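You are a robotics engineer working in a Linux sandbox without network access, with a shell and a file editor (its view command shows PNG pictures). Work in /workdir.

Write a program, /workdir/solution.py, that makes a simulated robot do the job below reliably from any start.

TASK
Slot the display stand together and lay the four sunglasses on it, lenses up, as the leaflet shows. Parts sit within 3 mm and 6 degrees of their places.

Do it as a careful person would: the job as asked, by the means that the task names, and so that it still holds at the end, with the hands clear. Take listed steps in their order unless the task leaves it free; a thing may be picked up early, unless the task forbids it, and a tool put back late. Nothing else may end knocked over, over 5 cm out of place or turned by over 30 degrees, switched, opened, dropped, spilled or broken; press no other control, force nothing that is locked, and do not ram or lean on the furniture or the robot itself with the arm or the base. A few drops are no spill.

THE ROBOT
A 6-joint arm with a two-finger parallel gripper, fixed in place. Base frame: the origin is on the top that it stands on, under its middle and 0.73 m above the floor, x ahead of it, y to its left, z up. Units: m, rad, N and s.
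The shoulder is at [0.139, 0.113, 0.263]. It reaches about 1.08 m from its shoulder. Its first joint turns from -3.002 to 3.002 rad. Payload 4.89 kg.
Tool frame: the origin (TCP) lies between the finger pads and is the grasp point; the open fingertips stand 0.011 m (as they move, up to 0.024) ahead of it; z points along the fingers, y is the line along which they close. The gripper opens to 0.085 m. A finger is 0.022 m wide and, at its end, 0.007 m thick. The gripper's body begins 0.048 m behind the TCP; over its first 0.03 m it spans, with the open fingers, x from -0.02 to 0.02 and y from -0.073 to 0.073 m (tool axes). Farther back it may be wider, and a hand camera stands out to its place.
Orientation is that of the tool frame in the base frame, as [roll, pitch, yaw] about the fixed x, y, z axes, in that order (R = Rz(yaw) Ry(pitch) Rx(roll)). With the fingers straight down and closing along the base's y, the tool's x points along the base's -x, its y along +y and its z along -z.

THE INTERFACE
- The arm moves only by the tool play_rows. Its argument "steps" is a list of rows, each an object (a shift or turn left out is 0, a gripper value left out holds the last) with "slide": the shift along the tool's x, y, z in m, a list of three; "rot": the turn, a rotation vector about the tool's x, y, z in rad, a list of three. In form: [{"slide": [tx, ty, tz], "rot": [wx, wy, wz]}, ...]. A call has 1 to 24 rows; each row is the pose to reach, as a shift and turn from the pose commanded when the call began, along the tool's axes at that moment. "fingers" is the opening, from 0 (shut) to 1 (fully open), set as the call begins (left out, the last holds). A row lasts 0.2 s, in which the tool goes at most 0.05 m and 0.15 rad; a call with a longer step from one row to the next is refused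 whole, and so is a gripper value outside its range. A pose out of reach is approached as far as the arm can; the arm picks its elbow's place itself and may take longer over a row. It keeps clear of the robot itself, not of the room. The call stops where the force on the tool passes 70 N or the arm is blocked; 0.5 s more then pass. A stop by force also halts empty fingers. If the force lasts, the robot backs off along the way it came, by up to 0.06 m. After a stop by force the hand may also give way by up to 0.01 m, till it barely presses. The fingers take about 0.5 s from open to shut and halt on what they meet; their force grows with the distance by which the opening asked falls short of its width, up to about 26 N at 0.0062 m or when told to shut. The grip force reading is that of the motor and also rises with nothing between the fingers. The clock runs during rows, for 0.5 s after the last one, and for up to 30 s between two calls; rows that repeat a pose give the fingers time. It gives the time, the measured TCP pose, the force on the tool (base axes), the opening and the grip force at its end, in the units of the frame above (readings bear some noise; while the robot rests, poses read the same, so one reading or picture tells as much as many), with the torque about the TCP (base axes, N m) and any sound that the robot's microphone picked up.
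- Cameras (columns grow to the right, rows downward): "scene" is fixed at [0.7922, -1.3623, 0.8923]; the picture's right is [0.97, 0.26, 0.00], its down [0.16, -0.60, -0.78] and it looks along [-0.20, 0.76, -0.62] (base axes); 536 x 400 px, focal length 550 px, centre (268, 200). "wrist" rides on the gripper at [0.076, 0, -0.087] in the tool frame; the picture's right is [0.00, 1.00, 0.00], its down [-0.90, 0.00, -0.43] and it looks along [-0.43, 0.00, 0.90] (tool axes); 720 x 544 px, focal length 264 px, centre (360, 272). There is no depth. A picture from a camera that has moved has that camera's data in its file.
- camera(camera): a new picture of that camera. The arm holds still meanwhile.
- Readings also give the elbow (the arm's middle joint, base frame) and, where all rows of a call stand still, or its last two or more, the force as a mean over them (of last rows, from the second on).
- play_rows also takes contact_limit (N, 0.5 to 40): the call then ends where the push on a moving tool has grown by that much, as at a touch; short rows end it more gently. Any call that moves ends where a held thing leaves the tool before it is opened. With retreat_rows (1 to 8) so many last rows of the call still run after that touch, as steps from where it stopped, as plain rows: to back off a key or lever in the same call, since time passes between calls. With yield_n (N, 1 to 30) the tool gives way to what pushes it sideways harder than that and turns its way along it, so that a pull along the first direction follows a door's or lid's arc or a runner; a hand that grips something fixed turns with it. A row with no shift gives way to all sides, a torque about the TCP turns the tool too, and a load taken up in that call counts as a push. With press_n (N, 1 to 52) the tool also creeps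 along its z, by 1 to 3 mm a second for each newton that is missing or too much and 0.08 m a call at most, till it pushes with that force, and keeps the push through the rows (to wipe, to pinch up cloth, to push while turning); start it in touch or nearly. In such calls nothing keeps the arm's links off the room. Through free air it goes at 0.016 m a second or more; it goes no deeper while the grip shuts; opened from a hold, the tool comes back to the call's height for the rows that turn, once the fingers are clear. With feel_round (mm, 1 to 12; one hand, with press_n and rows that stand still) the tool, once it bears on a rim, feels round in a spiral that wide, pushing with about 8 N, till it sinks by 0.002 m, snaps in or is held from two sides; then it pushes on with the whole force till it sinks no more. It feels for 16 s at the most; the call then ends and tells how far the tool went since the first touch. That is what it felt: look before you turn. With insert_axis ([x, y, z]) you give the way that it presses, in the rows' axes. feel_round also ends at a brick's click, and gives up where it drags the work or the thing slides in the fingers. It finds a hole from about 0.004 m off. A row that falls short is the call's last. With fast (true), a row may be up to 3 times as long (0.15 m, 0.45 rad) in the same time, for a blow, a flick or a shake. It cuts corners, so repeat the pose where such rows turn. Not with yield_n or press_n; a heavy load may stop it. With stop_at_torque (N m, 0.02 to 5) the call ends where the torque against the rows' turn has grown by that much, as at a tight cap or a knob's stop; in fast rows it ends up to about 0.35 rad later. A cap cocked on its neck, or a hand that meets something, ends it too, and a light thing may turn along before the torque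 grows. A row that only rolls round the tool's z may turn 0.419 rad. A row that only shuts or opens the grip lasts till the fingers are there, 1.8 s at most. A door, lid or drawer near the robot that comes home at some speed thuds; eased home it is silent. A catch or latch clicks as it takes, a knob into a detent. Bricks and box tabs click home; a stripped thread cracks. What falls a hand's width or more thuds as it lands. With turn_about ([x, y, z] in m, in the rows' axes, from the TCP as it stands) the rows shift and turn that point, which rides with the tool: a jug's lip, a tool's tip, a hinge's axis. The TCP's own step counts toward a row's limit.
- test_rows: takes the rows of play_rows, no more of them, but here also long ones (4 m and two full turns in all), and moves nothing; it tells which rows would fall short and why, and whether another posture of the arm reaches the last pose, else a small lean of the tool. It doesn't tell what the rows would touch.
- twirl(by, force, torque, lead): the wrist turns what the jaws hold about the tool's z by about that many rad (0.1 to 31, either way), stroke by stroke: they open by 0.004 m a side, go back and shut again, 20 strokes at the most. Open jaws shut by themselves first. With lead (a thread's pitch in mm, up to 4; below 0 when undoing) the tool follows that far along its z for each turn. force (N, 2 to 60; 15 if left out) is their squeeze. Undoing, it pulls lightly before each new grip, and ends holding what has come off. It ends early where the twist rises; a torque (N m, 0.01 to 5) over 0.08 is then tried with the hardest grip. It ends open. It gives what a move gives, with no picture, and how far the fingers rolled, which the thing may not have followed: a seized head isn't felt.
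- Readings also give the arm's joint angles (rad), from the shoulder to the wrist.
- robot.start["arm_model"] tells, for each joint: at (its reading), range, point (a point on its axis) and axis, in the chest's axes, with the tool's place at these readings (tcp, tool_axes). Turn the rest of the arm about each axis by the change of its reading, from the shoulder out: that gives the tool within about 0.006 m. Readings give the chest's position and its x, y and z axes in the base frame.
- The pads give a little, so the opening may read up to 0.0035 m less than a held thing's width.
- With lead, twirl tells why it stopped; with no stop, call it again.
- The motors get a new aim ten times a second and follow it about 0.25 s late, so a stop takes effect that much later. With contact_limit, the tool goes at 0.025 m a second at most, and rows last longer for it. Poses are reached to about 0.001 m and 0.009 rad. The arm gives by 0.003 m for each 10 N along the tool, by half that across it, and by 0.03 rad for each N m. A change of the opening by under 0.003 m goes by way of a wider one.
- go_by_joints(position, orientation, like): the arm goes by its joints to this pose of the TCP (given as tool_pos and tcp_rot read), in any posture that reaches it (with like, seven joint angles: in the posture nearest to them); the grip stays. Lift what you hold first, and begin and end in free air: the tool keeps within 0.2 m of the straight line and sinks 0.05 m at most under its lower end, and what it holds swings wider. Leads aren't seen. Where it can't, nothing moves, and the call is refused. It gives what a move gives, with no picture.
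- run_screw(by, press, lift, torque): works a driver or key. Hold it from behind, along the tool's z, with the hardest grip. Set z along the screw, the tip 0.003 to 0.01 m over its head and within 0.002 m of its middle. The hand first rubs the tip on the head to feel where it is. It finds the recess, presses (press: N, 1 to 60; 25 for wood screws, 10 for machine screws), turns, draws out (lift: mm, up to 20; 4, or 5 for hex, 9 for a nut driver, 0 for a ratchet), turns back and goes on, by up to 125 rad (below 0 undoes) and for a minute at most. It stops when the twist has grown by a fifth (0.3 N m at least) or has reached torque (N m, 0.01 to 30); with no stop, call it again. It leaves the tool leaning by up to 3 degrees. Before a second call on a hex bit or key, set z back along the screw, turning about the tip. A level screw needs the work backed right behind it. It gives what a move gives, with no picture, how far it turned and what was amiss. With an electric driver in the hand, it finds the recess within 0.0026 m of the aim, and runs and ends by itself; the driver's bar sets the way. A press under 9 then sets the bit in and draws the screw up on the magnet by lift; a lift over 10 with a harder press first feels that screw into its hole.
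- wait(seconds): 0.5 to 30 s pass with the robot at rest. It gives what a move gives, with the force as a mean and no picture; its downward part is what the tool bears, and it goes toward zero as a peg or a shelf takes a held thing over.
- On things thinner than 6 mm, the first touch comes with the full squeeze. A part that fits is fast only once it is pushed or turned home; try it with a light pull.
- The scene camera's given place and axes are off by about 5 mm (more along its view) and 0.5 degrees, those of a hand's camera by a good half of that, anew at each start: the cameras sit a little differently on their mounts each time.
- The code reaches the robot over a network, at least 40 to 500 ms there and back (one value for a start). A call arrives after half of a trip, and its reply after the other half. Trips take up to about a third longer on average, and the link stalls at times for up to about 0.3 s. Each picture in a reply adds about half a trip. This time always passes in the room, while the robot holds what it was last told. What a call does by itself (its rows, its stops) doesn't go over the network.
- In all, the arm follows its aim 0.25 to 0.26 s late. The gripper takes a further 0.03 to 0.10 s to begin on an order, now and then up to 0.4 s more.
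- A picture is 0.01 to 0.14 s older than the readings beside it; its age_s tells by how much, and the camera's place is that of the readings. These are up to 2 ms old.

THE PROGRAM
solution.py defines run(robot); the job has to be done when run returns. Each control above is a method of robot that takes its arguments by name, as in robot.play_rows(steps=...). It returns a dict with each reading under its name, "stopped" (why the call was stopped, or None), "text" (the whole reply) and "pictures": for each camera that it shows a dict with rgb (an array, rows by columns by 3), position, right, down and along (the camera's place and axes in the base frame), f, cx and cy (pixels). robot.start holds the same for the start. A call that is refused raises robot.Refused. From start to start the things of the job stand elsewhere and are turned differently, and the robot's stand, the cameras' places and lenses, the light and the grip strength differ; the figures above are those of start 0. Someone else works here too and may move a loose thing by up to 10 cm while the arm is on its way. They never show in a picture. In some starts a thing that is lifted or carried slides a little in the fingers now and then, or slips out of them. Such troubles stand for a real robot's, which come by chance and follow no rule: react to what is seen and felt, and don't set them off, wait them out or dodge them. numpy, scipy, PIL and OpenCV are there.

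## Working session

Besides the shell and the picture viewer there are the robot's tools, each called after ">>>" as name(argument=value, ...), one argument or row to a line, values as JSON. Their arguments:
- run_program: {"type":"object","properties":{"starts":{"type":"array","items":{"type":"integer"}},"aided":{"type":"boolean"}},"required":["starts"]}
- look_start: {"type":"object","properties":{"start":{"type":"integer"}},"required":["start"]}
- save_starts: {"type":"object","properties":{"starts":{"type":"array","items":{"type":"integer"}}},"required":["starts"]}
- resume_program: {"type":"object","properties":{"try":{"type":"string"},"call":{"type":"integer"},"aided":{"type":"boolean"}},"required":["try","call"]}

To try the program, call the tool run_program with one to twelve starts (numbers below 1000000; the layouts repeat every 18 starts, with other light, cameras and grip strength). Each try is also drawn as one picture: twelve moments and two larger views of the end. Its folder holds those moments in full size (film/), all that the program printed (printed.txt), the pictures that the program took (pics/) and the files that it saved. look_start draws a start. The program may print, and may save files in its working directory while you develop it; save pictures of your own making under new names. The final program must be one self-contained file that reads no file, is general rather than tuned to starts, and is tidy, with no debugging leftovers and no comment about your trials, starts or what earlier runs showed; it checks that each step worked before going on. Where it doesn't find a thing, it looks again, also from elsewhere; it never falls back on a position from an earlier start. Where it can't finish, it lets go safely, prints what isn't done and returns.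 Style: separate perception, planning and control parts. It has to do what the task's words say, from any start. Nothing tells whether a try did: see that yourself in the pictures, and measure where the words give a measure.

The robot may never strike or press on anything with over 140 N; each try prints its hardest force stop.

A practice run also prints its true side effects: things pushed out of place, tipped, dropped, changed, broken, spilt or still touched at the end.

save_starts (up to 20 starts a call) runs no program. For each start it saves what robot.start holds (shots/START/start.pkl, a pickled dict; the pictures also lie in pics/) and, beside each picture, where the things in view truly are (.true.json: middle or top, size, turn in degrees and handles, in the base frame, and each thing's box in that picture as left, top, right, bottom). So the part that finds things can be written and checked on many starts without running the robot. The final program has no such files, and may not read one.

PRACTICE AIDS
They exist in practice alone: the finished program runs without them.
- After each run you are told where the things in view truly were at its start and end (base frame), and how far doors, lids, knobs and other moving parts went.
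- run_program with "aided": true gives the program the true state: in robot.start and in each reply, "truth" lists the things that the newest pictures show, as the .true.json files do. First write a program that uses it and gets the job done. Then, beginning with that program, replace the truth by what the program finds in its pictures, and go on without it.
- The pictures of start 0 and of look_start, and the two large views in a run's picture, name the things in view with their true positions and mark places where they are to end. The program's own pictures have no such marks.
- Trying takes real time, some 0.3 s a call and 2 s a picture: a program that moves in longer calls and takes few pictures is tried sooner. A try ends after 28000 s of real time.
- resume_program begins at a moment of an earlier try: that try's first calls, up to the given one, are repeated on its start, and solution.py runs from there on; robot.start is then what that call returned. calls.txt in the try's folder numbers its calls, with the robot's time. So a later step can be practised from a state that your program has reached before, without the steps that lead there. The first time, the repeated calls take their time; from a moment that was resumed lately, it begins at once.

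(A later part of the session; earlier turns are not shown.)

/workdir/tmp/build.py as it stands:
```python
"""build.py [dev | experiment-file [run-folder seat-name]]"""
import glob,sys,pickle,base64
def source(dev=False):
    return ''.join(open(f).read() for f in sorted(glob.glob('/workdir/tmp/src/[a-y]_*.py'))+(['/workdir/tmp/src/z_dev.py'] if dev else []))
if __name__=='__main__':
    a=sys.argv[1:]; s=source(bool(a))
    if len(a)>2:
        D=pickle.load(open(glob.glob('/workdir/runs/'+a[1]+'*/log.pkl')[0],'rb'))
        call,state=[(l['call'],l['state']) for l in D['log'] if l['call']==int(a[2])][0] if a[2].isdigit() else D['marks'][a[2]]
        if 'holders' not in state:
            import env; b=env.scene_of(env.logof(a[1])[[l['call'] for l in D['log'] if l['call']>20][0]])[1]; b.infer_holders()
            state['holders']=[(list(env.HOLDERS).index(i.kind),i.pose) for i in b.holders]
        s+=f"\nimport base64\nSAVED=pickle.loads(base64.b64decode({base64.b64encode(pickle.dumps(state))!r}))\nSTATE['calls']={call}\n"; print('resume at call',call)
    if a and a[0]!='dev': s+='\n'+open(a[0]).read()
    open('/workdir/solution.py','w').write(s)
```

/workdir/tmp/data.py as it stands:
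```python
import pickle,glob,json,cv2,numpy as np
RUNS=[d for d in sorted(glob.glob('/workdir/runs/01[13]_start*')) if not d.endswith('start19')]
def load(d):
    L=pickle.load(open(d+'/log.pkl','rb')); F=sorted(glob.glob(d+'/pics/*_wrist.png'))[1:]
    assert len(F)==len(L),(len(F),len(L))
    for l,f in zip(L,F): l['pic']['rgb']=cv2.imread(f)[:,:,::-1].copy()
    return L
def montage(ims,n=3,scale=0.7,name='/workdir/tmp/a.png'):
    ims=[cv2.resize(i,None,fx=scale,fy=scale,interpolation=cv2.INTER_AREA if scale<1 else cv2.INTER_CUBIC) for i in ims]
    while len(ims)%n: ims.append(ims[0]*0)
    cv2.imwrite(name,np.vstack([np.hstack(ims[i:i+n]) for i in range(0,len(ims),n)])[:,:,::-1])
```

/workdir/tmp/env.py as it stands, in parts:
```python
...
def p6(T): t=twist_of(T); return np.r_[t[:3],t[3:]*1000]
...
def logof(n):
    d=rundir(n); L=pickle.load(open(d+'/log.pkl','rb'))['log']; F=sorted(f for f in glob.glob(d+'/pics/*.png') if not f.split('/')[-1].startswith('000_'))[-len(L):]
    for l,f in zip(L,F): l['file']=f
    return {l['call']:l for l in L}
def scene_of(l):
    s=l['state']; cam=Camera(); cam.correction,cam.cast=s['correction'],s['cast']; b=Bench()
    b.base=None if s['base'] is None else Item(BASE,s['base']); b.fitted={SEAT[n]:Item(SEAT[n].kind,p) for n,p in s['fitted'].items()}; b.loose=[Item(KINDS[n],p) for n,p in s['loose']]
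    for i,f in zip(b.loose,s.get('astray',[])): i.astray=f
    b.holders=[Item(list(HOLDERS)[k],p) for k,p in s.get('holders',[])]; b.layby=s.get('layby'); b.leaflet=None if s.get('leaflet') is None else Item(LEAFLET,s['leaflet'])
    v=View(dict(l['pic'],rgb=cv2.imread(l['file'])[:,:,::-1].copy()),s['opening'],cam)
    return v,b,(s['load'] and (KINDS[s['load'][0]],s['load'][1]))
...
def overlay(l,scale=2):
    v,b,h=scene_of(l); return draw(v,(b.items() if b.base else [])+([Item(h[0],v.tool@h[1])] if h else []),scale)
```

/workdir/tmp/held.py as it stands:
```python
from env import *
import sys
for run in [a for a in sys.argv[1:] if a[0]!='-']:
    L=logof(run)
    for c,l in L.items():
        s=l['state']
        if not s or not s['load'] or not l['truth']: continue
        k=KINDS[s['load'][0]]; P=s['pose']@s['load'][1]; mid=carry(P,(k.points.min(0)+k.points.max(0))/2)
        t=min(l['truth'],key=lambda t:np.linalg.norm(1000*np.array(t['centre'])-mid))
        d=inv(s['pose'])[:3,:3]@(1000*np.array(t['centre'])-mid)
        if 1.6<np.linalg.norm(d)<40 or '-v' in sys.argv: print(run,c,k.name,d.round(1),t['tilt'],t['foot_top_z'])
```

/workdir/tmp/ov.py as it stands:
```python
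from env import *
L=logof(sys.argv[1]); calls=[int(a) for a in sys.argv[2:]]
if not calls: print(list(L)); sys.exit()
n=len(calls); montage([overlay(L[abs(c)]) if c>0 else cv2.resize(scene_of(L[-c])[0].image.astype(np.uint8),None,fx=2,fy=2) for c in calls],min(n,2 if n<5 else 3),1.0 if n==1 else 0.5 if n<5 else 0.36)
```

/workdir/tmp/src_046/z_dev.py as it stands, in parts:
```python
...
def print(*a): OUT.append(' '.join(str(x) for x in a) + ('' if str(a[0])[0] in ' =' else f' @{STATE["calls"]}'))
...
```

```bash
cd /workdir; grep -v "^    \(refine\|search\|length\)" runs/046_start70/trace.txt | sed -n '1,/== purple/p' | grep -v "peck\|fingers\|twist" | head -150; cd tmp; python3 ov.py 046_start70
```

```text
  leaflet [ 164.2 -483.1   -0.     0.    -0.   -21.4]
== first cheek call 16 clock 56.9 cpu 27
    test 19 3 [ 284.7 -129.6   88.9] [   0.     0.3 -100. ] [-100.    -0.2   -0. ] 1.06 would fall short: row 3 (row 3: the arm would meet the robot's body; short by 0.021 m and 0.0 rad; no clear posture reaches the last pose from here; it does with the tool turned by [-0.262, 0.0, 0.0] rad about the base axes)
    grasp True 6 [-26.   0.  32.] [-12.   0. -99.] cost 0.0 room 12.2 at [ 301.2 -132.    46.5] tilt 0.12
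    hold [-1.  -0.  -0.1  0.1  0.1 -0.3]
first cheek: the cheek does not go all the way in @41
    anyway ['0.68,0.63*0.94/173', '0.79,0.75*0.79/272', '0.75,0.72*0.78/192'] [307.7 -82.2 159.8]
    hold [-0.8 -0.   0.   0.4 -0.2 -0.3]
  placed first cheek True [ 0.1 -0.1 -0.  -2.8  0.  -1.3]
== second cheek call 69 clock 175.9 cpu 72
    test 73 3 [284.9 -94.2  89. ] [   0.   -0. -100.] [-100.    -0.1   -0. ] 0.97 would fall short: row 3 (row 3: the arm would meet the robot's body; short by 0.046 m and 0.0 rad; no clear posture reaches the last pose from here; it does with the tool turned by [-0.262, 0.0, 0.0] rad about the base axes)
    grasp True 6 [-26.   0.  32.] [-12.   0. -99.] cost 0.0 room -36.2 at [301.7 -96.1  46.6] tilt 0.12
    hold [ 0.9 -0.   0.4  0.  -2.4 -0.2]
  placed second cheek True [-0.  -0.3 -0.   0.8  0.   0.6]
== rail of step 1 call 98 clock 248.6 cpu 75
    grasp True 6 [ 0.  0. 20.] [   0.    0. -100.] cost 0.0 room 2.0 at [ 502.7 -730.4   17.5] tilt 0.01
    hold [ 0.2 -0.  -0.   0.  -3.   0.2]
  placed rail of step 1 True [ 0.3  0.5 -0.  -6.8  0.  -6.7]
== rail of step 2 call 122 clock 302.0 cpu 77
    grasp True 6 [ 0.  0. 20.] [   0.    0. -100.] cost 0.0 room 1.9 at [ 501.4 -766.3   17.5] tilt 0.01
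    hold [ 0.7 -0.   0.   0.  -2.   0.3]
  placed rail of step 2 True [ 0.4  0.3 -0.  -7.7  0.  -5.1]
== rail of step 3 call 144 clock 354.2 cpu 80
    grasp True 6 [ 0.  0. 20.] [   0.    0. -100.] cost 0.0 room 2.0 at [ 330.  -724.1   17.5] tilt 0.01
    hold [-0.4 -0.   0.3  0.1 -0.1  0.4]
  placed rail of step 3 True [ 0.5  0.4 -0.  -7.5  0.  -8.5]
== rail of step 4 call 167 clock 407.1 cpu 82
    grasp True 6 [ 0.  0. 20.] [   0.    0. -100.] cost 0.0 room 1.9 at [ 329.2 -760.    17.5] tilt 0.01
    hold [ 0.3 -0.   0.5  0.1 -0.   0.2]
  placed rail of step 4 True [ 0.5  0.6 -0.  -7.2  0.  -8.8]
== board of step 1 call 192 clock 464.2 cpu 85
    grasp True 50 [76.  0. 16.] [   0.    0. -100.] cost 0.0 room 6.8 at [ 527.6 -580.8   15. ] tilt 0.0
    push 214 0 [64.7  0.2 29.1  0.4  2.   0.5] [-0.7  0.1  0.2]
  placed board of step 1 True [ 0.1  0.6 -0.   2.4 -0.  -0.3]
== board of step 2 call 217 clock 524.0 cpu 88
    grasp True 50 [76.  0. 16.] [   0.    0. -100.] cost 0.0 room 6.7 at [ 341.9 -580.9   14.9] tilt 0.0
    push 240 0 [64.4  0.2 29.8 -3.6  2.  -1. ] [ 0.4 -0.3  0.5]
  placed board of step 2 True [ 0.   0.7 -0.   0.2 -0.  -4.7]
== board of step 3 call 243 clock 586.8 cpu 90
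    grasp True 50 [76.  0. 16.] [   0.    0. -100.] cost 0.0 room 15.9 at [ 341.8 -660.8   15. ] tilt 0.0
    push 265 0 [64.4  0.2 29.6 -0.4  0.  -3.1] [-0.2 -0.6  0.8]
  placed board of step 3 True [-0.3  0.4  0.  -2.4  0.  -3.1]
== board of step 4 call 268 clock 646.5 cpu 93
    grasp True 50 [76.  0. 16.] [   0.    0. -100.] cost 0.0 room 6.9 at [ 527.7 -660.9   15. ] tilt 0.0
    push 290 0 [64.9 -0.  29.3 -1.6 -3.   2.4] [-0.5 -0.3  0.7]
  placed board of step 4 True [-0.4  0.5  0.   3.1 -0.  -6.6]
== first post call 293 clock 706.9 cpu 96
first post: the post is not where it was @296
    anyway ['0.55,0.51*0.92/194', '0.54,0.50*0.93/193', '0.54,0.51*0.92/190'] [ 313.5 -122.9  165.6]
    anyway ['0.88,0.85*0.99/177', '0.87,0.84*0.99/167', '0.86,0.83*0.99/180'] [304.2 -86.3 170. ]
    grasp True 14 [ 0.  0. 62.] [   0.   -0. -100.] cost 0.0 room 26.9 at [ 491.2 -120.5   79.3] tilt 0.01
    ! 317 ['heard: thud']
    anyway ['0.90,0.90*0.75/27', '0.77,0.77*0.51/51', '0.80,0.75*0.50/103'] [ 337.2 -721.6    5. ]
    anyway ['0.47,0.44*0.91/287', '0.47,0.44*0.92/289', '0.47,0.43*0.90/282'] [ 562.1 -612.3   61.9]
    anyway ['0.38,0.34*0.41/634', '0.38,0.34*0.40/609', '0.38,0.34*0.39/614'] [ 501.2 -541.2   71.8]
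    anyway ['1.00,1.00*0.86/273', '1.00,1.00*0.86/273', '1.00,1.00*0.85/273'] [ 351.2 -225.6    0.1]
    ! 321 ['heard: thud']
  examine 325 False [ 332.4 -721.4    5.1] [  3.9  99.3 -11.2] [-99.9   4.2   1.9]
first post: the post is not where it was @325
    anyway ['0.92,0.87*0.96/506', '0.92,0.87*0.96/506', '0.89,0.84*0.97/554'] [ 440.6 -227.1   15.6]
    anyway ['0.74,0.66*0.90/257', '0.69,0.62*0.90/306', '0.66,0.62*0.90/296'] [ 588.  -725.9   96.1]
    anyway ['0.57,0.53*0.53/591', '0.56,0.51*0.53/499', '0.52,0.46*0.57/524'] [ 433.  -707.6   73.3]
  examine 337 True [ 439.6 -231.8   15.9] [98.2 -2.6 18.4] [ -4.7 -99.3  11. ]
  examine 341 True [ 439.6 -231.7   15.7] [98.2 -2.4 18.7] [ -4.7 -99.2  11.6]
    layby [649.5 -44.2   0.   -0.    0.   -1.3]
    grasp False 14 [ 0. 13. 43.] [ -0. -97. -26.] cost 0.14 room 4.3 at [ 439.6 -231.7   15.7] tilt 0.24
    way out [0. 0.]
    test 349 5 [476.4 -24.6 128. ] [ 90.7 -33.1 -25.9] [-24.3   8.9 -96.6] 0.02 would fall short: row 3, 4, 5 (row 3: the arm would meet the robot's body; short by 0.063 m and 0.419 rad; no clear posture reaches the last pose from here; it does with the tool turned by [-0.07, 0.017, -0.244] rad about the base axes)
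    test 350 5 [480.5 -15.7 128. ] [ 83.6 -48.4 -25.9] [-22.4  13.  -96.6] -0.1 would fall short: row 3, 4, 5 (row 3: joint 4 at its end (1 is at the shoulder); short by 0.029 m and 0.175 rad; another posture of the arm reaches the last pose)
    test 351 5 [473.8 -34.1 128. ] [ 95.1 -16.9 -25.9] [-25.5   4.5 -96.6] 0.17 would fall short: row 2, 3, 4, 5 (row 2: the arm would meet the robot's body; short by 0.013 m and 0.087 rad; no clear posture reaches the last pose from here; it does with the tool turned by [-0.017, 0.192, -0.175] rad about the base axes)
    test 352 5 [486.2  -7.6 128. ] [ 73.9 -62.2 -25.9] [-19.8  16.7 -96.6] -0.23 would fall short: row 5 (row 5: joint 4 at its end (1 is at the shoulder); short by 0.011 m and 0.017 rad; another posture of the arm reaches the last pose)
    test 353 5 [472.9 -44.  128. ] [ 96.6  -0.1 -25.9] [-25.9   0.  -96.6] 0.42 would fall short: row 2, 3, 4, 5 (row 2: the arm would meet the robot's body; short by 0.025 m and 0.192 rad; another posture of the arm reaches the last pose)
  laid 360 [-120.    -0.    72.5   -0.     0.   698.1] tool [-157.1   43.6  127.7] [ 62.1 -74.1 -25.7]
  examine 366 True [528.8 -42.3  77.3] [-76.3 -64.6   0. ] [  0.   0. 100.]
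    test 367 7 [522.8 -41.8 134.5] [  -0.   -0. -100.] [ 64.6 -76.3   0. ] 2.65 would fall short: row 5, 6, 7 (row 5: joint 6 at its end (1 is at the shoulder); short by 0.003 m and 0.559 rad; another posture of the arm reaches the last pose)
    grasp True 14 [ 0.  0. 62.] [   0.   -0. -100.] cost 0.0 room 20.0 at [528.8 -42.3  77.3] tilt 0.0
    way out [0. 0.]
    hold [ 0.4  0.1  0.4 -3.1 -2.7  0.5]
  placed first post True [ 0.1  0.4  0.  -1.  -5.  -7.7]
== second post call 393 clock 994.5 cpu 150
    grasp True 14 [ 0.  0. 62.] [   0.   -0. -100.] cost 0.0 room 44.3 at [ 587.5 -729.6   79.4] tilt 0.0
    ! 402 ['out of reach, approached as far as the arm can: row 5 (row 5: joint 3 at its end (1 is at the shoulder); short by 0.022 m and 0.0 rad)']
second post: the arm was held up @402
    anyway ['0.80,0.75*0.75/574', '0.79,0.75*0.75/574', '0.79,0.75*0.75/574'] [ 431.4 -705.7   66.3]
    hold [  3.9  -0.  -11.7  -3.1   1.4  -0.8]
  placed second post True [ 0.4  0.5  0.  -2.8 -1.9 -3.2]
== sign call 435 clock 1100.7 cpu 159
  examine 439 True [ 431.6 -706.3   65.7] [-99.9   4.6  -0.2] [-0.   5.1 99.9]
    grasp True 4 [ 0.  0. 42.] [   0.    0. -100.] cost 0.0 room 20.0 at [ 431.6 -706.3   65.7] tilt 0.05
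    way out [ 0. -0.]
    hold [ 1.   0.1 -1.3  0.2  1.2 -0.4]
  placed sign True [-0.1  0.   0.  -1.3 -0.  -0.5]
== white sunglasses call 466 clock 1171.8 cpu 162
white sunglasses: the white sunglasses is not where it was @469
    anyway ['1.00,1.00*0.93/341', '1.00,1.00*0.93/341', '1.00,1.00*0.93/342'] [ 447.7 -136.7   -0.1]
    anyway ['0.58,0.52*0.66/330', '0.59,0.52*0.65/330', '0.55,0.49*0.68/329'] [ 277.8 -313.    14.5]
    grasp False 35 [31. -0. 40.] [   7.    0. -100.] cost 0.17 room 0.9 at [ 447.5 -137.3    9.6] tilt 0.08
  laid 495 [-119.6    1.8    3.1   -0.    -0.  -349.1] tool [-93.6  -7.9  86.3] [  7.7  -2.5 -99.7]
  examine 499 True [528.7 -43.7   9.6] [ 93.2 -36.1  -0. ] [  0.6   1.4 100. ]
    grasp True 35 [33.  2. 35.] [  0. -18. -98.] cost 0.0 room 30.8 at [528.7 -43.7   9.6] tilt 0.2
    way out [0. 0.]
  placed white sunglasses True [  0.3   0.2  -0.  -26.3   1.3 -11.6]
== green sunglasses call 517 clock 1302.0 cpu 189
    grasp True 35 [33.  3. 33.] [  0. -30. -96.] cost 0.0 room 5.8 at [ 281.5 -301.7    9.6] tilt 0.3
  placed green sunglasses True [ -0.3   1.   -0.  -23.3   2.5 -15.5]
== purple sunglasses call 539 clock 1360.0 cpu 194
[3, 6, 8, 10, 12, 14, 16, 18, 28, 45, 47, 49, 52, 69, 72, 84, 98, 100, 109, 122, 124, 133, 144, 147, 156, 167, 170, 179, 192, 195, 198, 205, 217, 221, 224, 231, 243, 246, 249, 256, 268, 271, 274, 281, 293, 296, 299, 301, 303, 305, 316, 318, 320, 323, 325, 329, 331, 333, 335, 337, 339, 341, 343, 364, 366, 378, 393, 395, 405, 407, 409, 411, 414, 435, 437, 439, 451, 466, 469, 473, 475, 477, 479, 481, 484, 497, 499, 509, 517, 520, 524, 531, 539, 542, 545, 552, 560, 563, 566, 573, 583, 585, 588, 590, 592, 594, 596, 599, 608, 612, 615, 619, 627, 631, 634, 636, 638, 640, 642, 646, 655, 659, 662, 664, 666, 668, 670, 674, 677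, 679, 681, 683, 685, 689, 698, 702, 705, 707, 709, 711, 713, 717, 720, 722, 724, 726, 728, 732, 735, 737, 739, 741, 743, 746, 755, 759, 762, 764, 766, 768, 770, 774]
```

View /workdir/runs/046_start70/film.png

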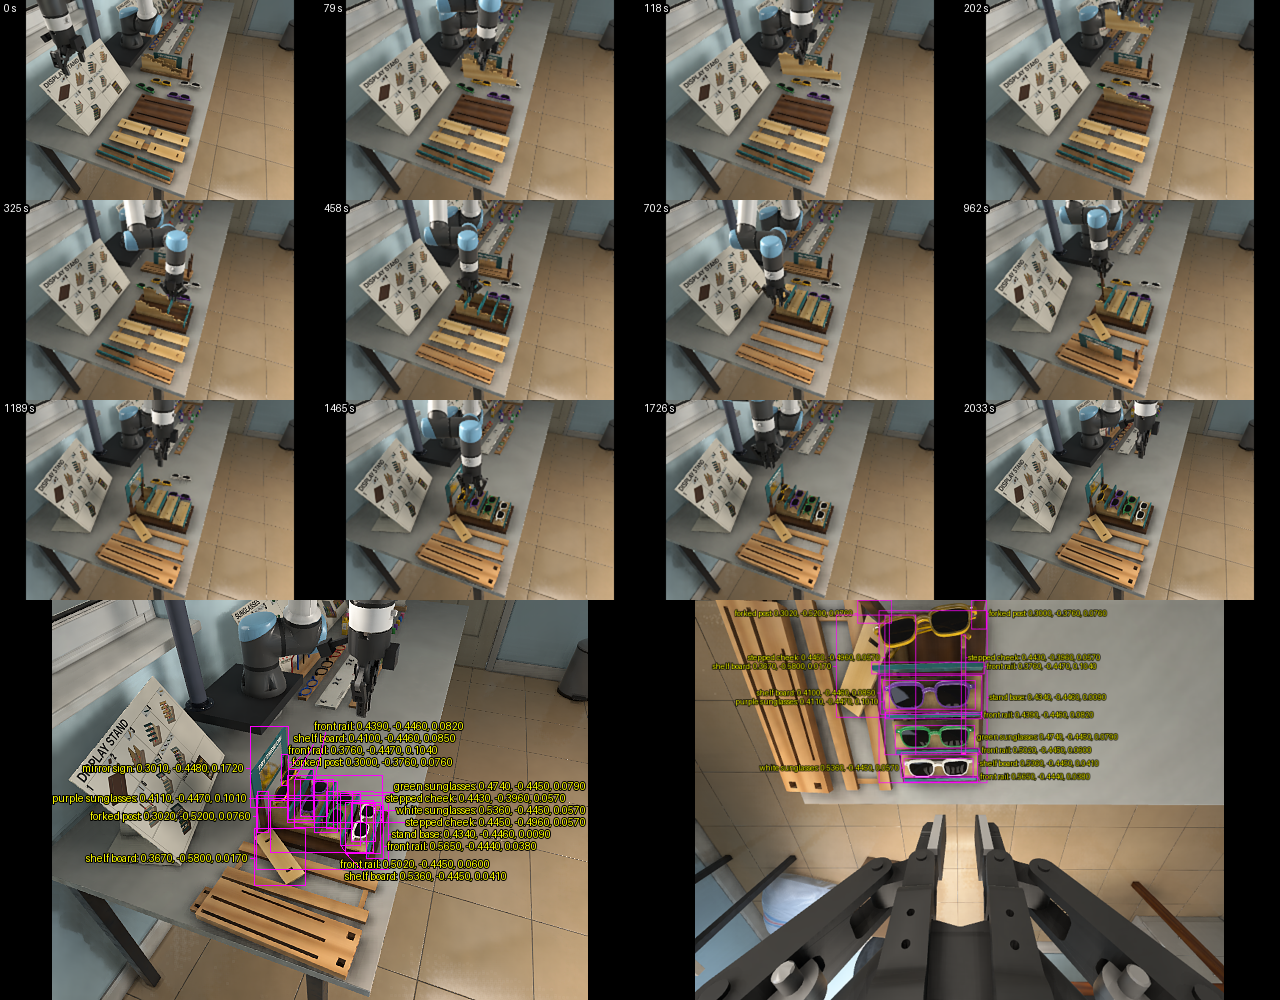

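```bash
cd /workdir; sed -n '/== first post/,/examine 325/p' runs/046_start70/trace.txt; sed -n '290,325p' runs/046_start70/calls.txt | cut -c1-220; cd tmp; python3 ov.py 046_start70 293 296 299 305 316 318
```

```text
== first post call 293 clock 706.9 cpu 96
    search 0.52,0.46*0.90/164 0.48,0.43*0.91/164 0.48,0.42*0.91/164 0.43,0.39*0.90/164 0.44,0.38*0.59/166 [ 0.4  2.8  0.  -1.5  0.   0.7]
    length 0.51,0.43*0.90/165 [ -3.7  -0.3   0.  -11.2  -0.1   1. ]
first post: the post is not where it was @296
    refine 0.92,0.89*0.86/5146 [-0.3 -0.  -0.   0.  -0.   0.5]
    refine 0.63,0.59*0.87/325 [ 1.1 -0.1  0.  -0.   0.  -5.7]
    refine 0.88,0.85*0.93/329 [ 0.2  0.3 -0.   0.   0.   0.1]
    refine 1.00,1.00*0.88/354 [ 0.   0.2  0.  -0.   0.  -0.3]
    refine 0.85,0.83*0.84/354 [-0.2  0.1  0.   0.   0.  -1.2]
    refine 0.88,0.86*0.79/354 [-0.   0.2  0.   0.   0.   1.8]
    refine 0.99,0.99*0.76/312 [-0.1  0.1  0.  -0.   0.  -0.9]
    anyway ['0.55,0.51*0.92/194', '0.54,0.50*0.93/193', '0.54,0.51*0.92/190'] [ 313.5 -122.9  165.6]
    search 0.93,0.89*0.95/327 0.92,0.89*0.95/327 0.92,0.89*0.95/328 0.89,0.86*0.94/330 0.88,0.85*0.94/329 [ 89.5 246.5   0.    0.   -0.   -3. ]
    anyway ['0.88,0.85*0.99/177', '0.87,0.84*0.99/167', '0.86,0.83*0.99/180'] [304.2 -86.3 170. ]
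    search 0.78,0.74*0.94/243 0.77,0.72*0.92/98 0.76,0.72*0.92/99 0.76,0.72*0.92/99 0.76,0.72*0.92/99 [-65.  313.5   0.   -0.   -0.    2.4]
    search 0.64,0.61*0.94/167 0.57,0.54*0.94/167 0.55,0.50*0.91/169 0.54,0.48*0.93/169 0.49,0.43*0.77/167 [ 3.1  3.6  0.   7.  -0.1 -0.2]
    length 0.66,0.63*0.94/169 [ 2.7  2.3  0.  11.7  0.1 -1.2]
    grasp True 14 [ 0.  0. 62.] [   0.   -0. -100.] cost 0.0 room 26.9 at [ 491.2 -120.5   79.3] tilt 0.01
    fingers 0 17.1 [-0.8 -0.3 -0.6]
first post: the post slipped out of the fingers @313
    ! 317 ['heard: thud']
    refine 0.71,0.68*0.74/5402 [ 0.2  0.1 -0.  -0.  -0.  -0.7]
    search 0.71,0.68*0.75/5403 0.54,0.50*0.72/5405 0.46,0.43*0.68/5400 0.46,0.42*0.66/5397 0.44,0.41*0.68/5406 [ 0.2  0.1 -0.  -0.  -0.  -0.8]
    refine 0.00,0.00*0.01/325 [0. 0. 0. 0. 0. 0.]
    refine 1.00,1.00*0.92/354 [ 0.1  0.   0.  -0.   0.   0.1]
    refine 0.86,0.82*0.77/241 [ 0.2  0.1  0.   0.  -0.  -1.1]
    refine 0.89,0.87*0.83/354 [ 0.  -0.   0.   0.  -0.  -0.6]
    refine 0.64,0.62*0.55/273 [ 1.5 -1.3  0.   0.  -0.  19.2]
    anyway ['0.90,0.90*0.75/27', '0.77,0.77*0.51/51', '0.80,0.75*0.50/103'] [ 337.2 -721.6    5. ]
    search 0.56,0.55*0.82/260 0.56,0.55*0.82/261 0.53,0.53*0.82/270 0.53,0.53*0.82/269 0.36,0.32*0.81/498 [  -8.7 -448.1    0.     0.     0.   149.9]
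    anyway ['0.47,0.44*0.91/287', '0.47,0.44*0.92/289', '0.47,0.43*0.90/282'] [ 562.1 -612.3   61.9]
    search 0.53,0.53*0.82/270 0.53,0.53*0.82/269 0.36,0.32*0.81/498 0.30,0.27*0.77/497 0.55,0.49*0.35/400 [  -7.7 -438.     0.    -0.     0.    -0.8]
    anyway ['0.38,0.34*0.41/634', '0.38,0.34*0.40/609', '0.38,0.34*0.39/614'] [ 501.2 -541.2   71.8]
    search 0.55,0.53*0.16/286 0.42,0.36*0.23/284 0.63,0.60*0.13/317 0.39,0.35*0.22/310 0.57,0.54*0.14/316 [-111.   -17.5    0.    -0.     0.  -124.6]
    anyway ['1.00,1.00*0.86/273', '1.00,1.00*0.86/273', '1.00,1.00*0.85/273'] [ 351.2 -225.6    0.1]
    search 1.00,1.00*0.84/273 1.00,1.00*0.84/273 0.63,0.61*0.64/269 0.63,0.61*0.64/269 0.66,0.64*0.59/268 [-48.8 145.3   0.   -0.   -0.   25.9]
    ! 321 ['heard: thud']
  examine 325 False [ 332.4 -721.4    5.1] [  3.9  99.3 -11.2] [-99.9   4.2   1.9]
290 702.0 s play_rows
291 704.1 s play_rows
292 706.9 s play_rows
293 707.3 s camera
294 710.9 s play_rows
295 715.1 s play_rows
296 715.6 s camera
297 720.4 s play_rows
298 725.2 s play_rows
299 725.7 s camera
300 729.6 s play_rows
301 730.0 s camera
302 735.1 s play_rows
303 735.5 s camera
304 747.4 s play_rows
305 747.8 s camera
306 750.1 s test_rows
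307 752.3 s play_rows
308 753.9 s play_rows
309 757.0 s play_rows
310 758.6 s play_rows
311 760.5 s play_rows
312 762.9 s play_rows
313 766.4 s play_rows
314 768.7 s play_rows
315 773.6 s play_rows
316 774.0 s camera
317 778.1 s play_rows
318 778.6 s camera
319 784.2 s play_rows
320 784.7 s camera
321 818.6 s play_rows
322 821.0 s play_rows
323 821.4 s camera
324 824.5 s play_rows
325 824.9 s camera
```

View /workdir/tmp/a.png

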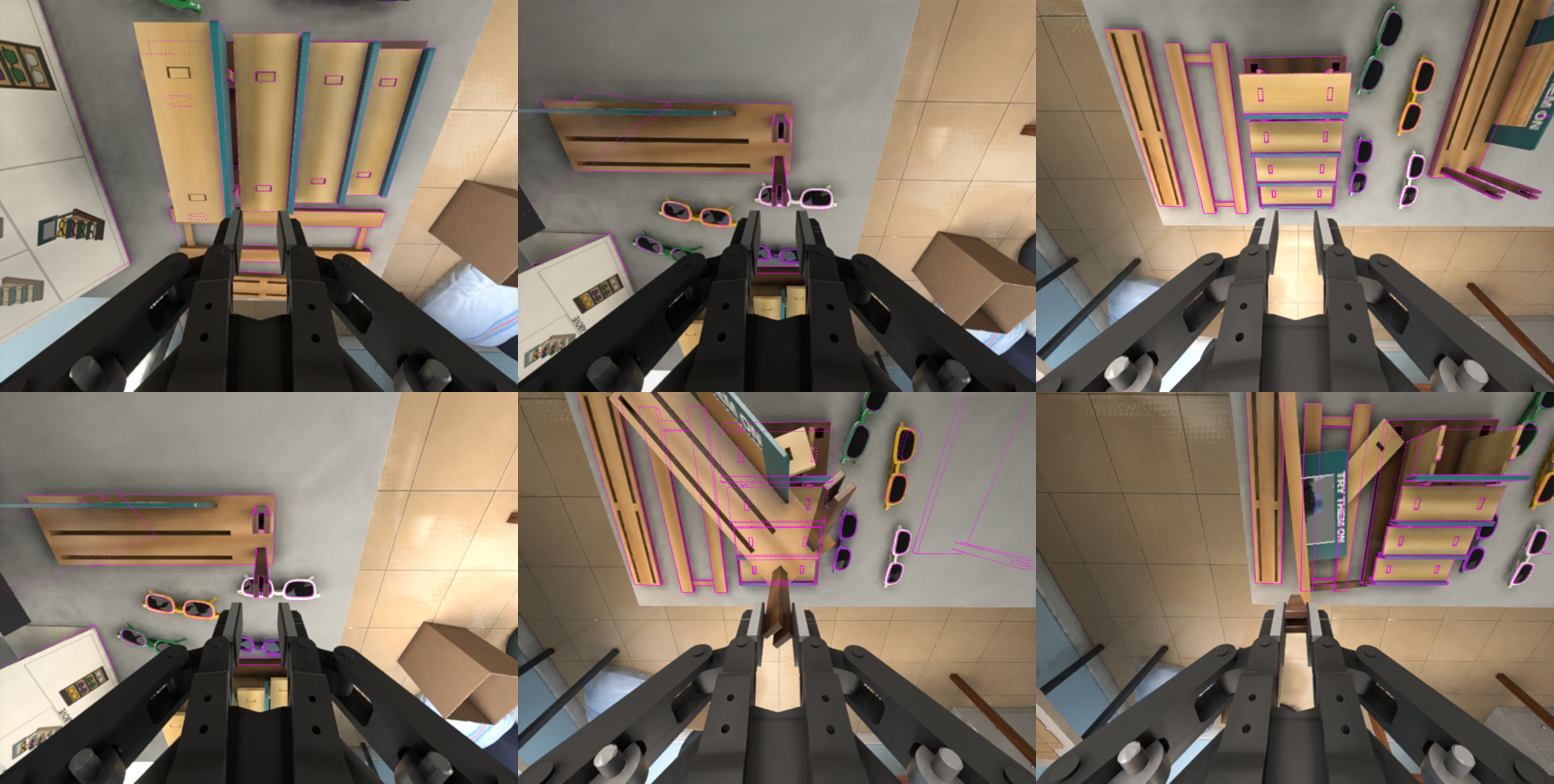

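```bash
cd /workdir/tmp; cat > t70.py <<'E'
from env import *
L=logof('046_start70')
v,b,h=scene_of(L[296])
for i in b.loose: print(i.kind.name,p6(i.pose))
for t in L[296]['truth']: print(t['name'],t['centre'],t.get('turn'), t.get('tilt'))
im=overlay(L[296],4)
montage([im[4*120:4*320,4*280:4*460], cv2.resize(v.image.astype(np.uint8),None,fx=4,fy=4,interpolation=cv2.INTER_CUBIC)[4*120:4*320,4*280:4*460]],2,1.0)
E
python3 t70.py; for r in ../runs/046_*/trace.txt; do echo $r; grep -A3 "== \(first\|second\) post" $r | grep "search\|length" | cut -c1-120; done
```

```text
post [ 489.27 -123.7    74.5    -0.     -0.      6.56]
post [489.22 -67.75  74.5    0.    -0.    -7.88]
white sunglasses [ 518.08 -184.32    0.     -0.      0.    -18.28]
green sunglasses [ 281.92 -299.77    0.     -0.      0.   -325.35]
purple sunglasses [ 485.37 -303.94    0.     -0.      0.    -55.54]
yellow sunglasses [ 350.32 -219.34    0.     -0.      0.   -129.24]
sign [ 307.72  -82.18  159.85  357.36 1302.47  279.77]
stand base [0.434, -0.446, 0.009] None 0
stepped cheek [0.443, -0.396, 0.057] None 0
forked post [0.489, -0.124, 0.075] None 0
stepped cheek [0.444, -0.496, 0.057] None 0
forked post [0.489, -0.068, 0.075] None 0
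mirror sign [0.334, -0.058, 0.054] None 2
front rail [0.502, -0.445, 0.06] None 0
shelf board [0.347, -0.447, 0.107] None 0
white sunglasses [0.518, -0.184, 0.013] None 5
front rail [0.376, -0.447, 0.104] None 0
shelf board [0.409, -0.446, 0.085] None 0
green sunglasses [0.282, -0.3, 0.013] None 5
front rail [0.565, -0.444, 0.038] None 0
shelf board [0.536, -0.445, 0.041] None 0
purple sunglasses [0.485, -0.304, 0.013] None 5
front rail [0.439, -0.446, 0.082] None 0
../runs/046_start62/trace.txt
    search 0.94,0.91*0.98/126 0.92,0.90*0.98/126 0.92,0.89*0.98/126 0.87,0.85*0.98/132 0.78,0.76*0.98/132 [ 0.5  0.9  0.
    length 0.92,0.90*0.98/126 [ 0.5  0.7  0.   7.8 -0.2 -0.6]
    search 0.97,0.93*0.98/167 0.96,0.92*0.98/167 0.96,0.92*0.98/167 0.96,0.92*0.98/167 0.47,0.43*0.97/167 [-1.9 -2.5 -0.
    length 0.96,0.93*0.98/167 [-2.  -2.2 -0.   0.6 -0.   1.8]
../runs/046_start63/trace.txt
    search 0.99,0.98*0.99/132 0.99,0.98*0.99/132 0.99,0.96*0.99/132 0.74,0.72*0.93/134 0.68,0.66*0.93/134 [ 0.2  0.1  0.
    length 0.99,0.98*0.99/132 [ 0.2  0.2  0.   1.4 -0.3 -0. ]
    search 0.99,0.99*0.99/132 0.97,0.97*0.99/132 0.96,0.96*0.99/132 0.96,0.96*0.99/132 0.96,0.96*0.98/132 [-0.2  1.   0.
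    length 0.96,0.96*0.99/132 [-0.2  0.5  0.   1.6 -0.3 -0.7]
../runs/046_start65/trace.txt
    search 0.95,0.93*0.98/126 0.93,0.91*0.98/126 0.86,0.83*0.98/126 0.79,0.77*0.98/126 0.78,0.69*0.88/128 [ 0.2  1.3 -0.
    length 0.95,0.93*0.98/126 [ 0.2  1.4 -0.   5.8 -0.3 -2.7]
    search 0.98,0.96*0.98/128 0.97,0.95*0.98/126 0.96,0.95*0.98/126 0.84,0.80*0.98/126 0.79,0.79*0.97/126 [ 0.2  1.3  0.
    length 0.98,0.96*0.98/128 [ 0.2  1.3  0.  10.5 -0.3 -0.9]
../runs/046_start66/trace.txt
../runs/046_start67/trace.txt
    search 1.00,1.00*0.99/132 1.00,1.00*0.97/132 0.92,0.89*0.97/132 0.89,0.87*0.98/132 0.80,0.80*0.98/134 [-0.1  0.1  0.
    length 1.00,1.00*0.99/132 [-0.1  0.1  0.   4.8 -0.2 -2.5]
    search 0.96,0.96*0.99/132 0.96,0.96*0.99/132 0.88,0.85*0.99/132 0.88,0.85*0.98/132 0.66,0.66*0.93/134 [-0.1 -0.3 -0.
    length 0.96,0.96*0.99/132 [-0.1 -0.  -0.   2.7 -0.4 -0.1]
../runs/046_start68/trace.txt
    search 0.97,0.94*0.99/132 0.91,0.88*0.98/132 0.82,0.80*0.95/134 0.71,0.70*0.93/134 0.59,0.57*0.93/134 [-0.1  0.4 -0.
    length 0.97,0.95*0.99/132 [-0.1  0.4 -0.   5.6 -0.4 -0.9]
    search 0.92,0.90*0.96/132 0.92,0.90*0.96/132 0.91,0.89*0.96/132 0.83,0.79*0.97/132 0.67,0.65*0.95/132 [-0.3  0.1 -0.
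    length 0.92,0.90*0.96/132 [-0.3  0.2 -0.   2.8 -0.   1.7]
../runs/046_start70/trace.txt
    search 0.52,0.46*0.90/164 0.48,0.43*0.91/164 0.48,0.42*0.91/164 0.43,0.39*0.90/164 0.44,0.38*0.59/166 [ 0.4  2.8  0.
    length 0.51,0.43*0.90/165 [ -3.7  -0.3   0.  -11.2  -0.1   1. ]
    search 0.80,0.79*0.98/169 0.80,0.79*0.98/170 0.79,0.78*0.98/170 0.76,0.74*0.98/170 0.67,0.64*0.95/168 [ 1.6 -5.8  0.
    length 0.71,0.69*0.96/168 [ 0.8 -0.4  0.   2.2  0.2  2.7]
../runs/046_start71/trace.txt
    search 0.97,0.95*0.98/132 0.96,0.95*0.98/132 0.90,0.87*0.98/132 0.85,0.82*0.98/132 0.81,0.78*0.93/132 [ 0.1  0.2 -0.
    length 0.96,0.95*0.98/132 [ 0.1  0.3  0.   5.3 -0.3  1.1]
    search 0.98,0.97*0.98/132 0.94,0.93*0.98/132 0.88,0.86*0.98/132 0.59,0.51*0.98/126 0.40,0.35*0.87/126 [ 0.2  0.8  0.
    length 0.94,0.93*0.98/132 [ 0.2  0.2  0.   3.4 -0.2 -0.5]
```

View /workdir/tmp/a.png

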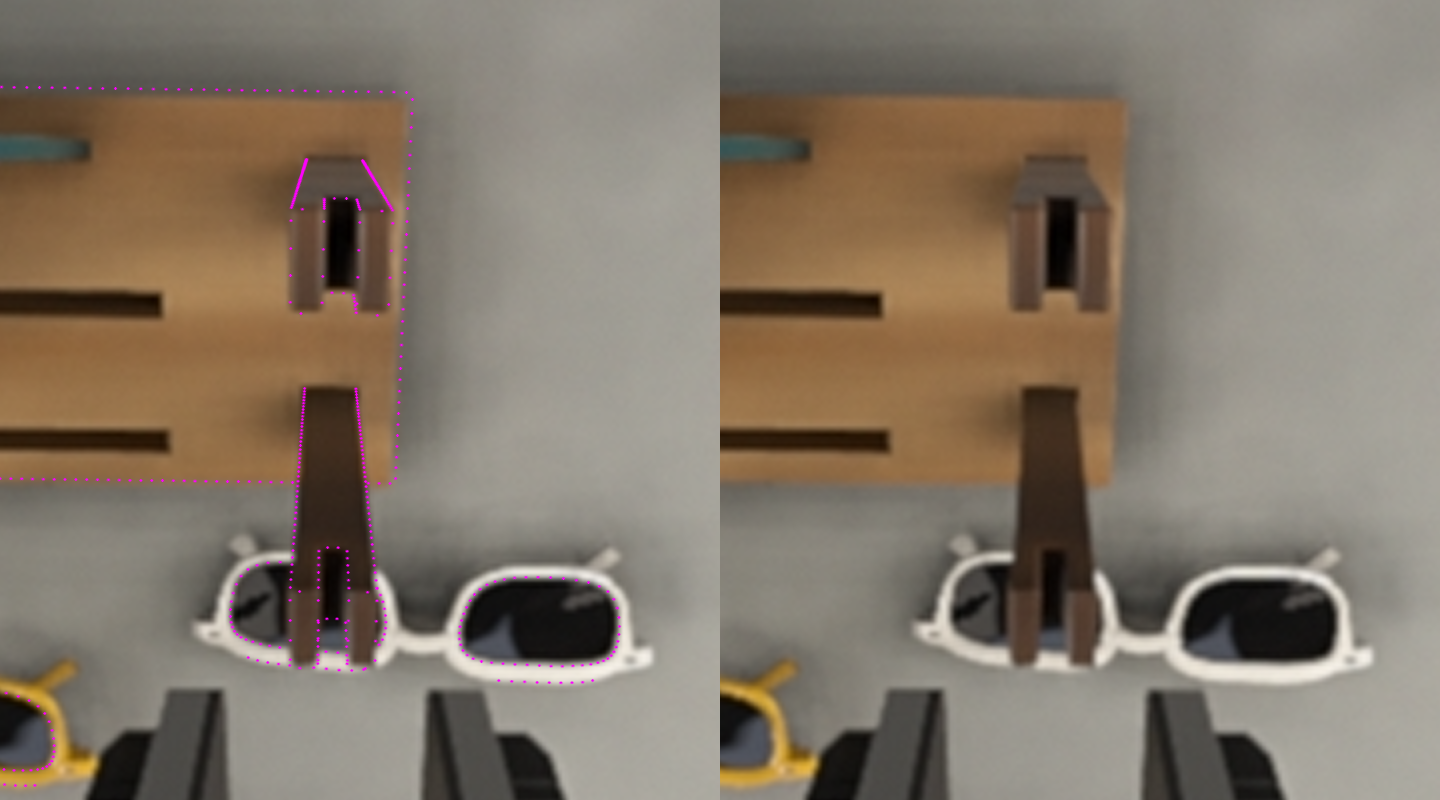

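```bash
cd /workdir; cat runs/04[0-6]*/trace.txt runs/03[4-9]*/trace.txt | awk '/^== /{k=$2" "$3} /grasp (True|False)/{w=$3} /fingers 0 /{print w, $3}' | sort -n | uniq -c | awk '{printf "%s:%s(x%s) ", $2,$3,$1}'; echo; grep "^== \|^[a-z]" runs/046_start65/trace.txt; grep -c peck runs/046_*/trace.txt
```

```text
4:3.6(x1) 4:4.0(x2) 4:4.1(x1) 4:4.2(x2) 4:4.3(x1) 6:5.7(x4) 6:5.8(x7) 6:5.9(x11) 6:6.0(x16) 6:6.1(x9) 6:6.2(x5) 6:6.3(x1) 14:13.8(x2) 14:13.9(x6) 14:14.0(x4) 14:14.1(x3) 14:17.1(x1) 28:27.8(x3) 28:27.9(x2) 28:28.0(x5) 28:28.1(x6) 28:28.2(x1) 28:28.6(x1) 35:13.8(x4) 35:13.9(x2) 35:14.0(x7) 35:14.1(x3) 35:3.9(x1) 35:33.6(x1) 35:33.8(x1) 35:34.1(x3) 35:34.2(x1) 35:34.3(x6) 35:34.4(x7) 35:34.5(x5) 35:34.6(x3) 35:34.7(x5) 35:34.8(x3) 35:34.9(x8) 35:35.1(x1) 35:35.2(x1) 35:4.0(x1) 35:4.1(x2) 35:4.2(x3) 35:4.4(x1) 35:49.7(x1) 35:49.8(x2) 35:49.9(x4) 35:5.6(x1) 35:5.7(x2) 35:5.8(x12) 35:5.9(x9) 35:50.0(x13) 35:50.1(x8) 35:50.2(x3) 35:50.3(x1) 35:6.0(x14) 35:6.1(x16) 35:6.2(x6) 35:6.3(x1) 35:6.4(x2) 35:6.5(x1) 50:49.8(x6) 50:49.9(x7) 50:50.0(x5) 50:50.1(x5) 50:50.2(x2) 50:50.3(x2) 50:50.5(x1) 
== first cheek call 16 clock 63.0 cpu 66
== second cheek call 48 clock 140.0 cpu 69
== rail of step 1 call 77 clock 207.0 cpu 72
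== rail of step 2 call 101 clock 264.0 cpu 74
== rail of step 3 call 127 clock 326.2 cpu 76
== rail of step 4 call 154 clock 391.1 cpu 79
== board of step 1 call 177 clock 449.3 cpu 82
== board of step 2 call 202 clock 512.1 cpu 85
== board of step 3 call 228 clock 578.0 cpu 87
== board of step 4 call 253 clock 640.6 cpu 90
== first post call 278 clock 701.5 cpu 93
== second post call 305 clock 766.8 cpu 96
== sign call 335 clock 839.7 cpu 99
== white sunglasses call 366 clock 912.5 cpu 102
== green sunglasses call 387 clock 966.4 cpu 107
== purple sunglasses call 412 clock 1029.6 cpu 112
== yellow sunglasses call 433 clock 1085.0 cpu 117
== sign call 493 clock 1208.9 cpu 129
== white sunglasses call 496 clock 1215.0 cpu 130
== green sunglasses call 499 clock 1222.7 cpu 131
== purple sunglasses call 502 clock 1228.2 cpu 131
== yellow sunglasses call 505 clock 1233.5 cpu 132
end calls 509 clock 1245.4 cpu 133 @509
runs/046_start62/trace.txt:50
runs/046_start63/trace.txt:47
runs/046_start65/trace.txt:54
runs/046_start66/trace.txt:31
runs/046_start67/trace.txt:50
runs/046_start68/trace.txt:64
runs/046_start70/trace.txt:55
runs/046_start71/trace.txt:43
```

```bash
cd /workdir; for s in 62 63 67 68 71; do echo "--- $s"; grep "^[a-z]" runs/046_start$s/trace.txt | cut -c1-110; done; cd tmp; python3 held.py 046_start67 046_start68 046_start65 2>&1 | head -60
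```

```text
--- 62
end calls 458 clock 1036.4 cpu 125 @458
--- 63
end calls 457 clock 1143.2 cpu 126 @457
--- 67
sign: the sign does not meet the stand where it should @349
sign: the sign does not meet the stand where it should @363
sign: the sign does not meet the stand where it should @376
sign: the sign does not meet the stand where it should @390
sign: the sign does not meet the stand where it should @404
sign: the sign does not meet the stand where it should @417
sign: the sign does not meet the stand where it should @430
sign: the sign does not meet the stand where it should @443
sign: the sign does not meet the stand where it should @456
withdrawing: the sign does not meet the table @465
end calls 465 clock 1169.0 cpu 164 @465
--- 68
rail of step 1: the rail does not meet the stand where it should @90
rail of step 1: the rail does not meet the stand where it should @104
rail of step 1: the rail does not meet the stand where it should @118
board of step 1: the board is not where it was @240
end calls 536 clock 1333.6 cpu 160 @536
--- 71
first cheek: the cheek slipped out of the fingers @23
end calls 464 clock 1197.2 cpu 131 @464
046_start67 352 sign [ -1.5   0.  -13.1] 7 [0.227, 0.35]
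046_start67 354 sign [ -1.5   0.4 -13.1] 7 [0.227, 0.351]
046_start67 356 sign [ -2.   -0.3 -13.1] 7 [0.227, 0.35]
046_start67 359 sign [ -2.2   0.3 -13.3] 2 [0.174, 0.28]
046_start67 366 sign [ -1.8  -0.5 -13.6] 7 [0.227, 0.35]
046_start67 368 sign [ -1.8   0.3 -13.2] 7 [0.227, 0.35]
046_start67 370 sign [ -2.    0.3 -13.3] 7 [0.227, 0.35]
046_start67 373 sign [ -1.8  -0.4 -13.2] 1 [0.175, 0.279]
046_start67 379 sign [ -1.    0.3 -12.8] 7 [0.227, 0.349]
046_start67 381 sign [ -1.1  -0.4 -13.2] 7 [0.227, 0.349]
046_start67 383 sign [ -1.6  -0.1 -13.4] 7 [0.228, 0.35]
046_start67 386 sign [ -1.2  -0.  -12.8] 1 [0.175, 0.28]
046_start67 393 sign [ -1.6  -0.3 -12.9] 7 [0.227, 0.35]
046_start67 395 sign [ -2.1   0.2 -13.4] 7 [0.227, 0.349]
046_start67 397 sign [ -2.   -0.4 -13.1] 7 [0.228, 0.351]
046_start67 400 sign [ -1.9  -0.3 -12.6] 1 [0.175, 0.28]
046_start67 407 sign [ -1.2   0.3 -12.7] 7 [0.227, 0.35]
046_start67 409 sign [ -1.7   0.1 -13.5] 7 [0.226, 0.349]
046_start67 411 sign [ -1.6  -0.4 -13.1] 7 [0.228, 0.351]
046_start67 414 sign [ -2.4  -0.2 -13.3] 1 [0.175, 0.279]
046_start67 420 sign [ -0.9   0.6 -12.9] 7 [0.227, 0.35]
046_start67 422 sign [ -1.5   0.3 -13.2] 7 [0.227, 0.35]
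046_start67 424 sign [ -1.   -0.2 -13. ] 7 [0.228, 0.351]
046_start67 427 sign [ -1.7   0.5 -13.2] 1 [0.175, 0.279]
046_start67 433 sign [ -1.5  -0.2 -13.3] 7 [0.228, 0.35]
046_start67 435 sign [ -2.3   0.3 -13.1] 7 [0.227, 0.35]
046_start67 437 sign [ -1.8  -0.6 -13.6] 7 [0.227, 0.35]
046_start67 440 sign [ -1.9  -0.3 -13.4] 1 [0.175, 0.279]
046_start67 446 sign [ -1.4   0.3 -13. ] 7 [0.227, 0.349]
046_start67 448 sign [ -1.5  -0.  -13.2] 7 [0.227, 0.349]
046_start67 450 sign [ -1.7   0.  -13.5] 7 [0.228, 0.35]
046_start67 453 sign [ -1.5   0.1 -13.3] 1 [0.175, 0.279]
046_start67 460 sign [ -1.   -0.4 -13.3] 7 [0.178, 0.3]
046_start68 94 rail [-0.3  1.  -8.7] 0 [0.294, 0.323]
046_start68 96 rail [-0.1  0.6 -8.3] 0 [0.295, 0.323]
046_start68 98 rail [-1.1  1.  -8.1] 0 [0.295, 0.323]
046_start68 101 rail [-0.1  0.9 -8.7] 1 [0.059, 0.091]
046_start68 108 rail [ 0.   0.4 -8.4] 0 [0.294, 0.323]
046_start68 110 rail [-0.3  1.2 -8.4] 0 [0.296, 0.324]
046_start68 112 rail [-0.9  0.6 -8.8] 0 [0.294, 0.323]
046_start68 115 rail [-0.7  0.9 -8.1] 2 [0.059, 0.092]
046_start68 122 rail [-0.2  1.1 -5.8] 0 [0.293, 0.322]
046_start68 124 rail [-0.1  1.  -6.8] 0 [0.293, 0.322]
046_start68 126 rail [ 0.2  0.6 -6.7] 0 [0.294, 0.322]
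046_start68 129 rail [ 0.3  1.2 -6.2] 2 [0.058, 0.09]
046_start68 286 board [ 18.5 -32.8  10.9] 0 [0.068, 0.096]
046_start68 445 white sunglasses [ 0.1 -0.  -4. ] 5 [0.068, 0.096]
046_start68 468 green sunglasses [ 0.2 -0.2 -2.8] 5 [0.09, 0.117]
046_start68 489 purple sunglasses [-1.3  0.3  8.1] 13 [0.091, 0.138]
046_start68 510 yellow sunglasses [ 1.1 11.3 35.9] 0 [0.104, 0.11]
046_start65 216 board [ 18.7 -32.   12.6] 0 [0.068, 0.096]
046_start65 379 white sunglasses [ 0.2 -0.7 -3.8] 5 [0.068, 0.095]
046_start65 404 green sunglasses [ 0.4 -0.1 -3. ] 4 [0.091, 0.117]
046_start65 425 purple sunglasses [ 0.2 -0.2 -3.5] 4 [0.112, 0.139]
046_start65 483 yellow sunglasses [ 1.7 11.1 37. ] 0 [0.104, 0.11]
```

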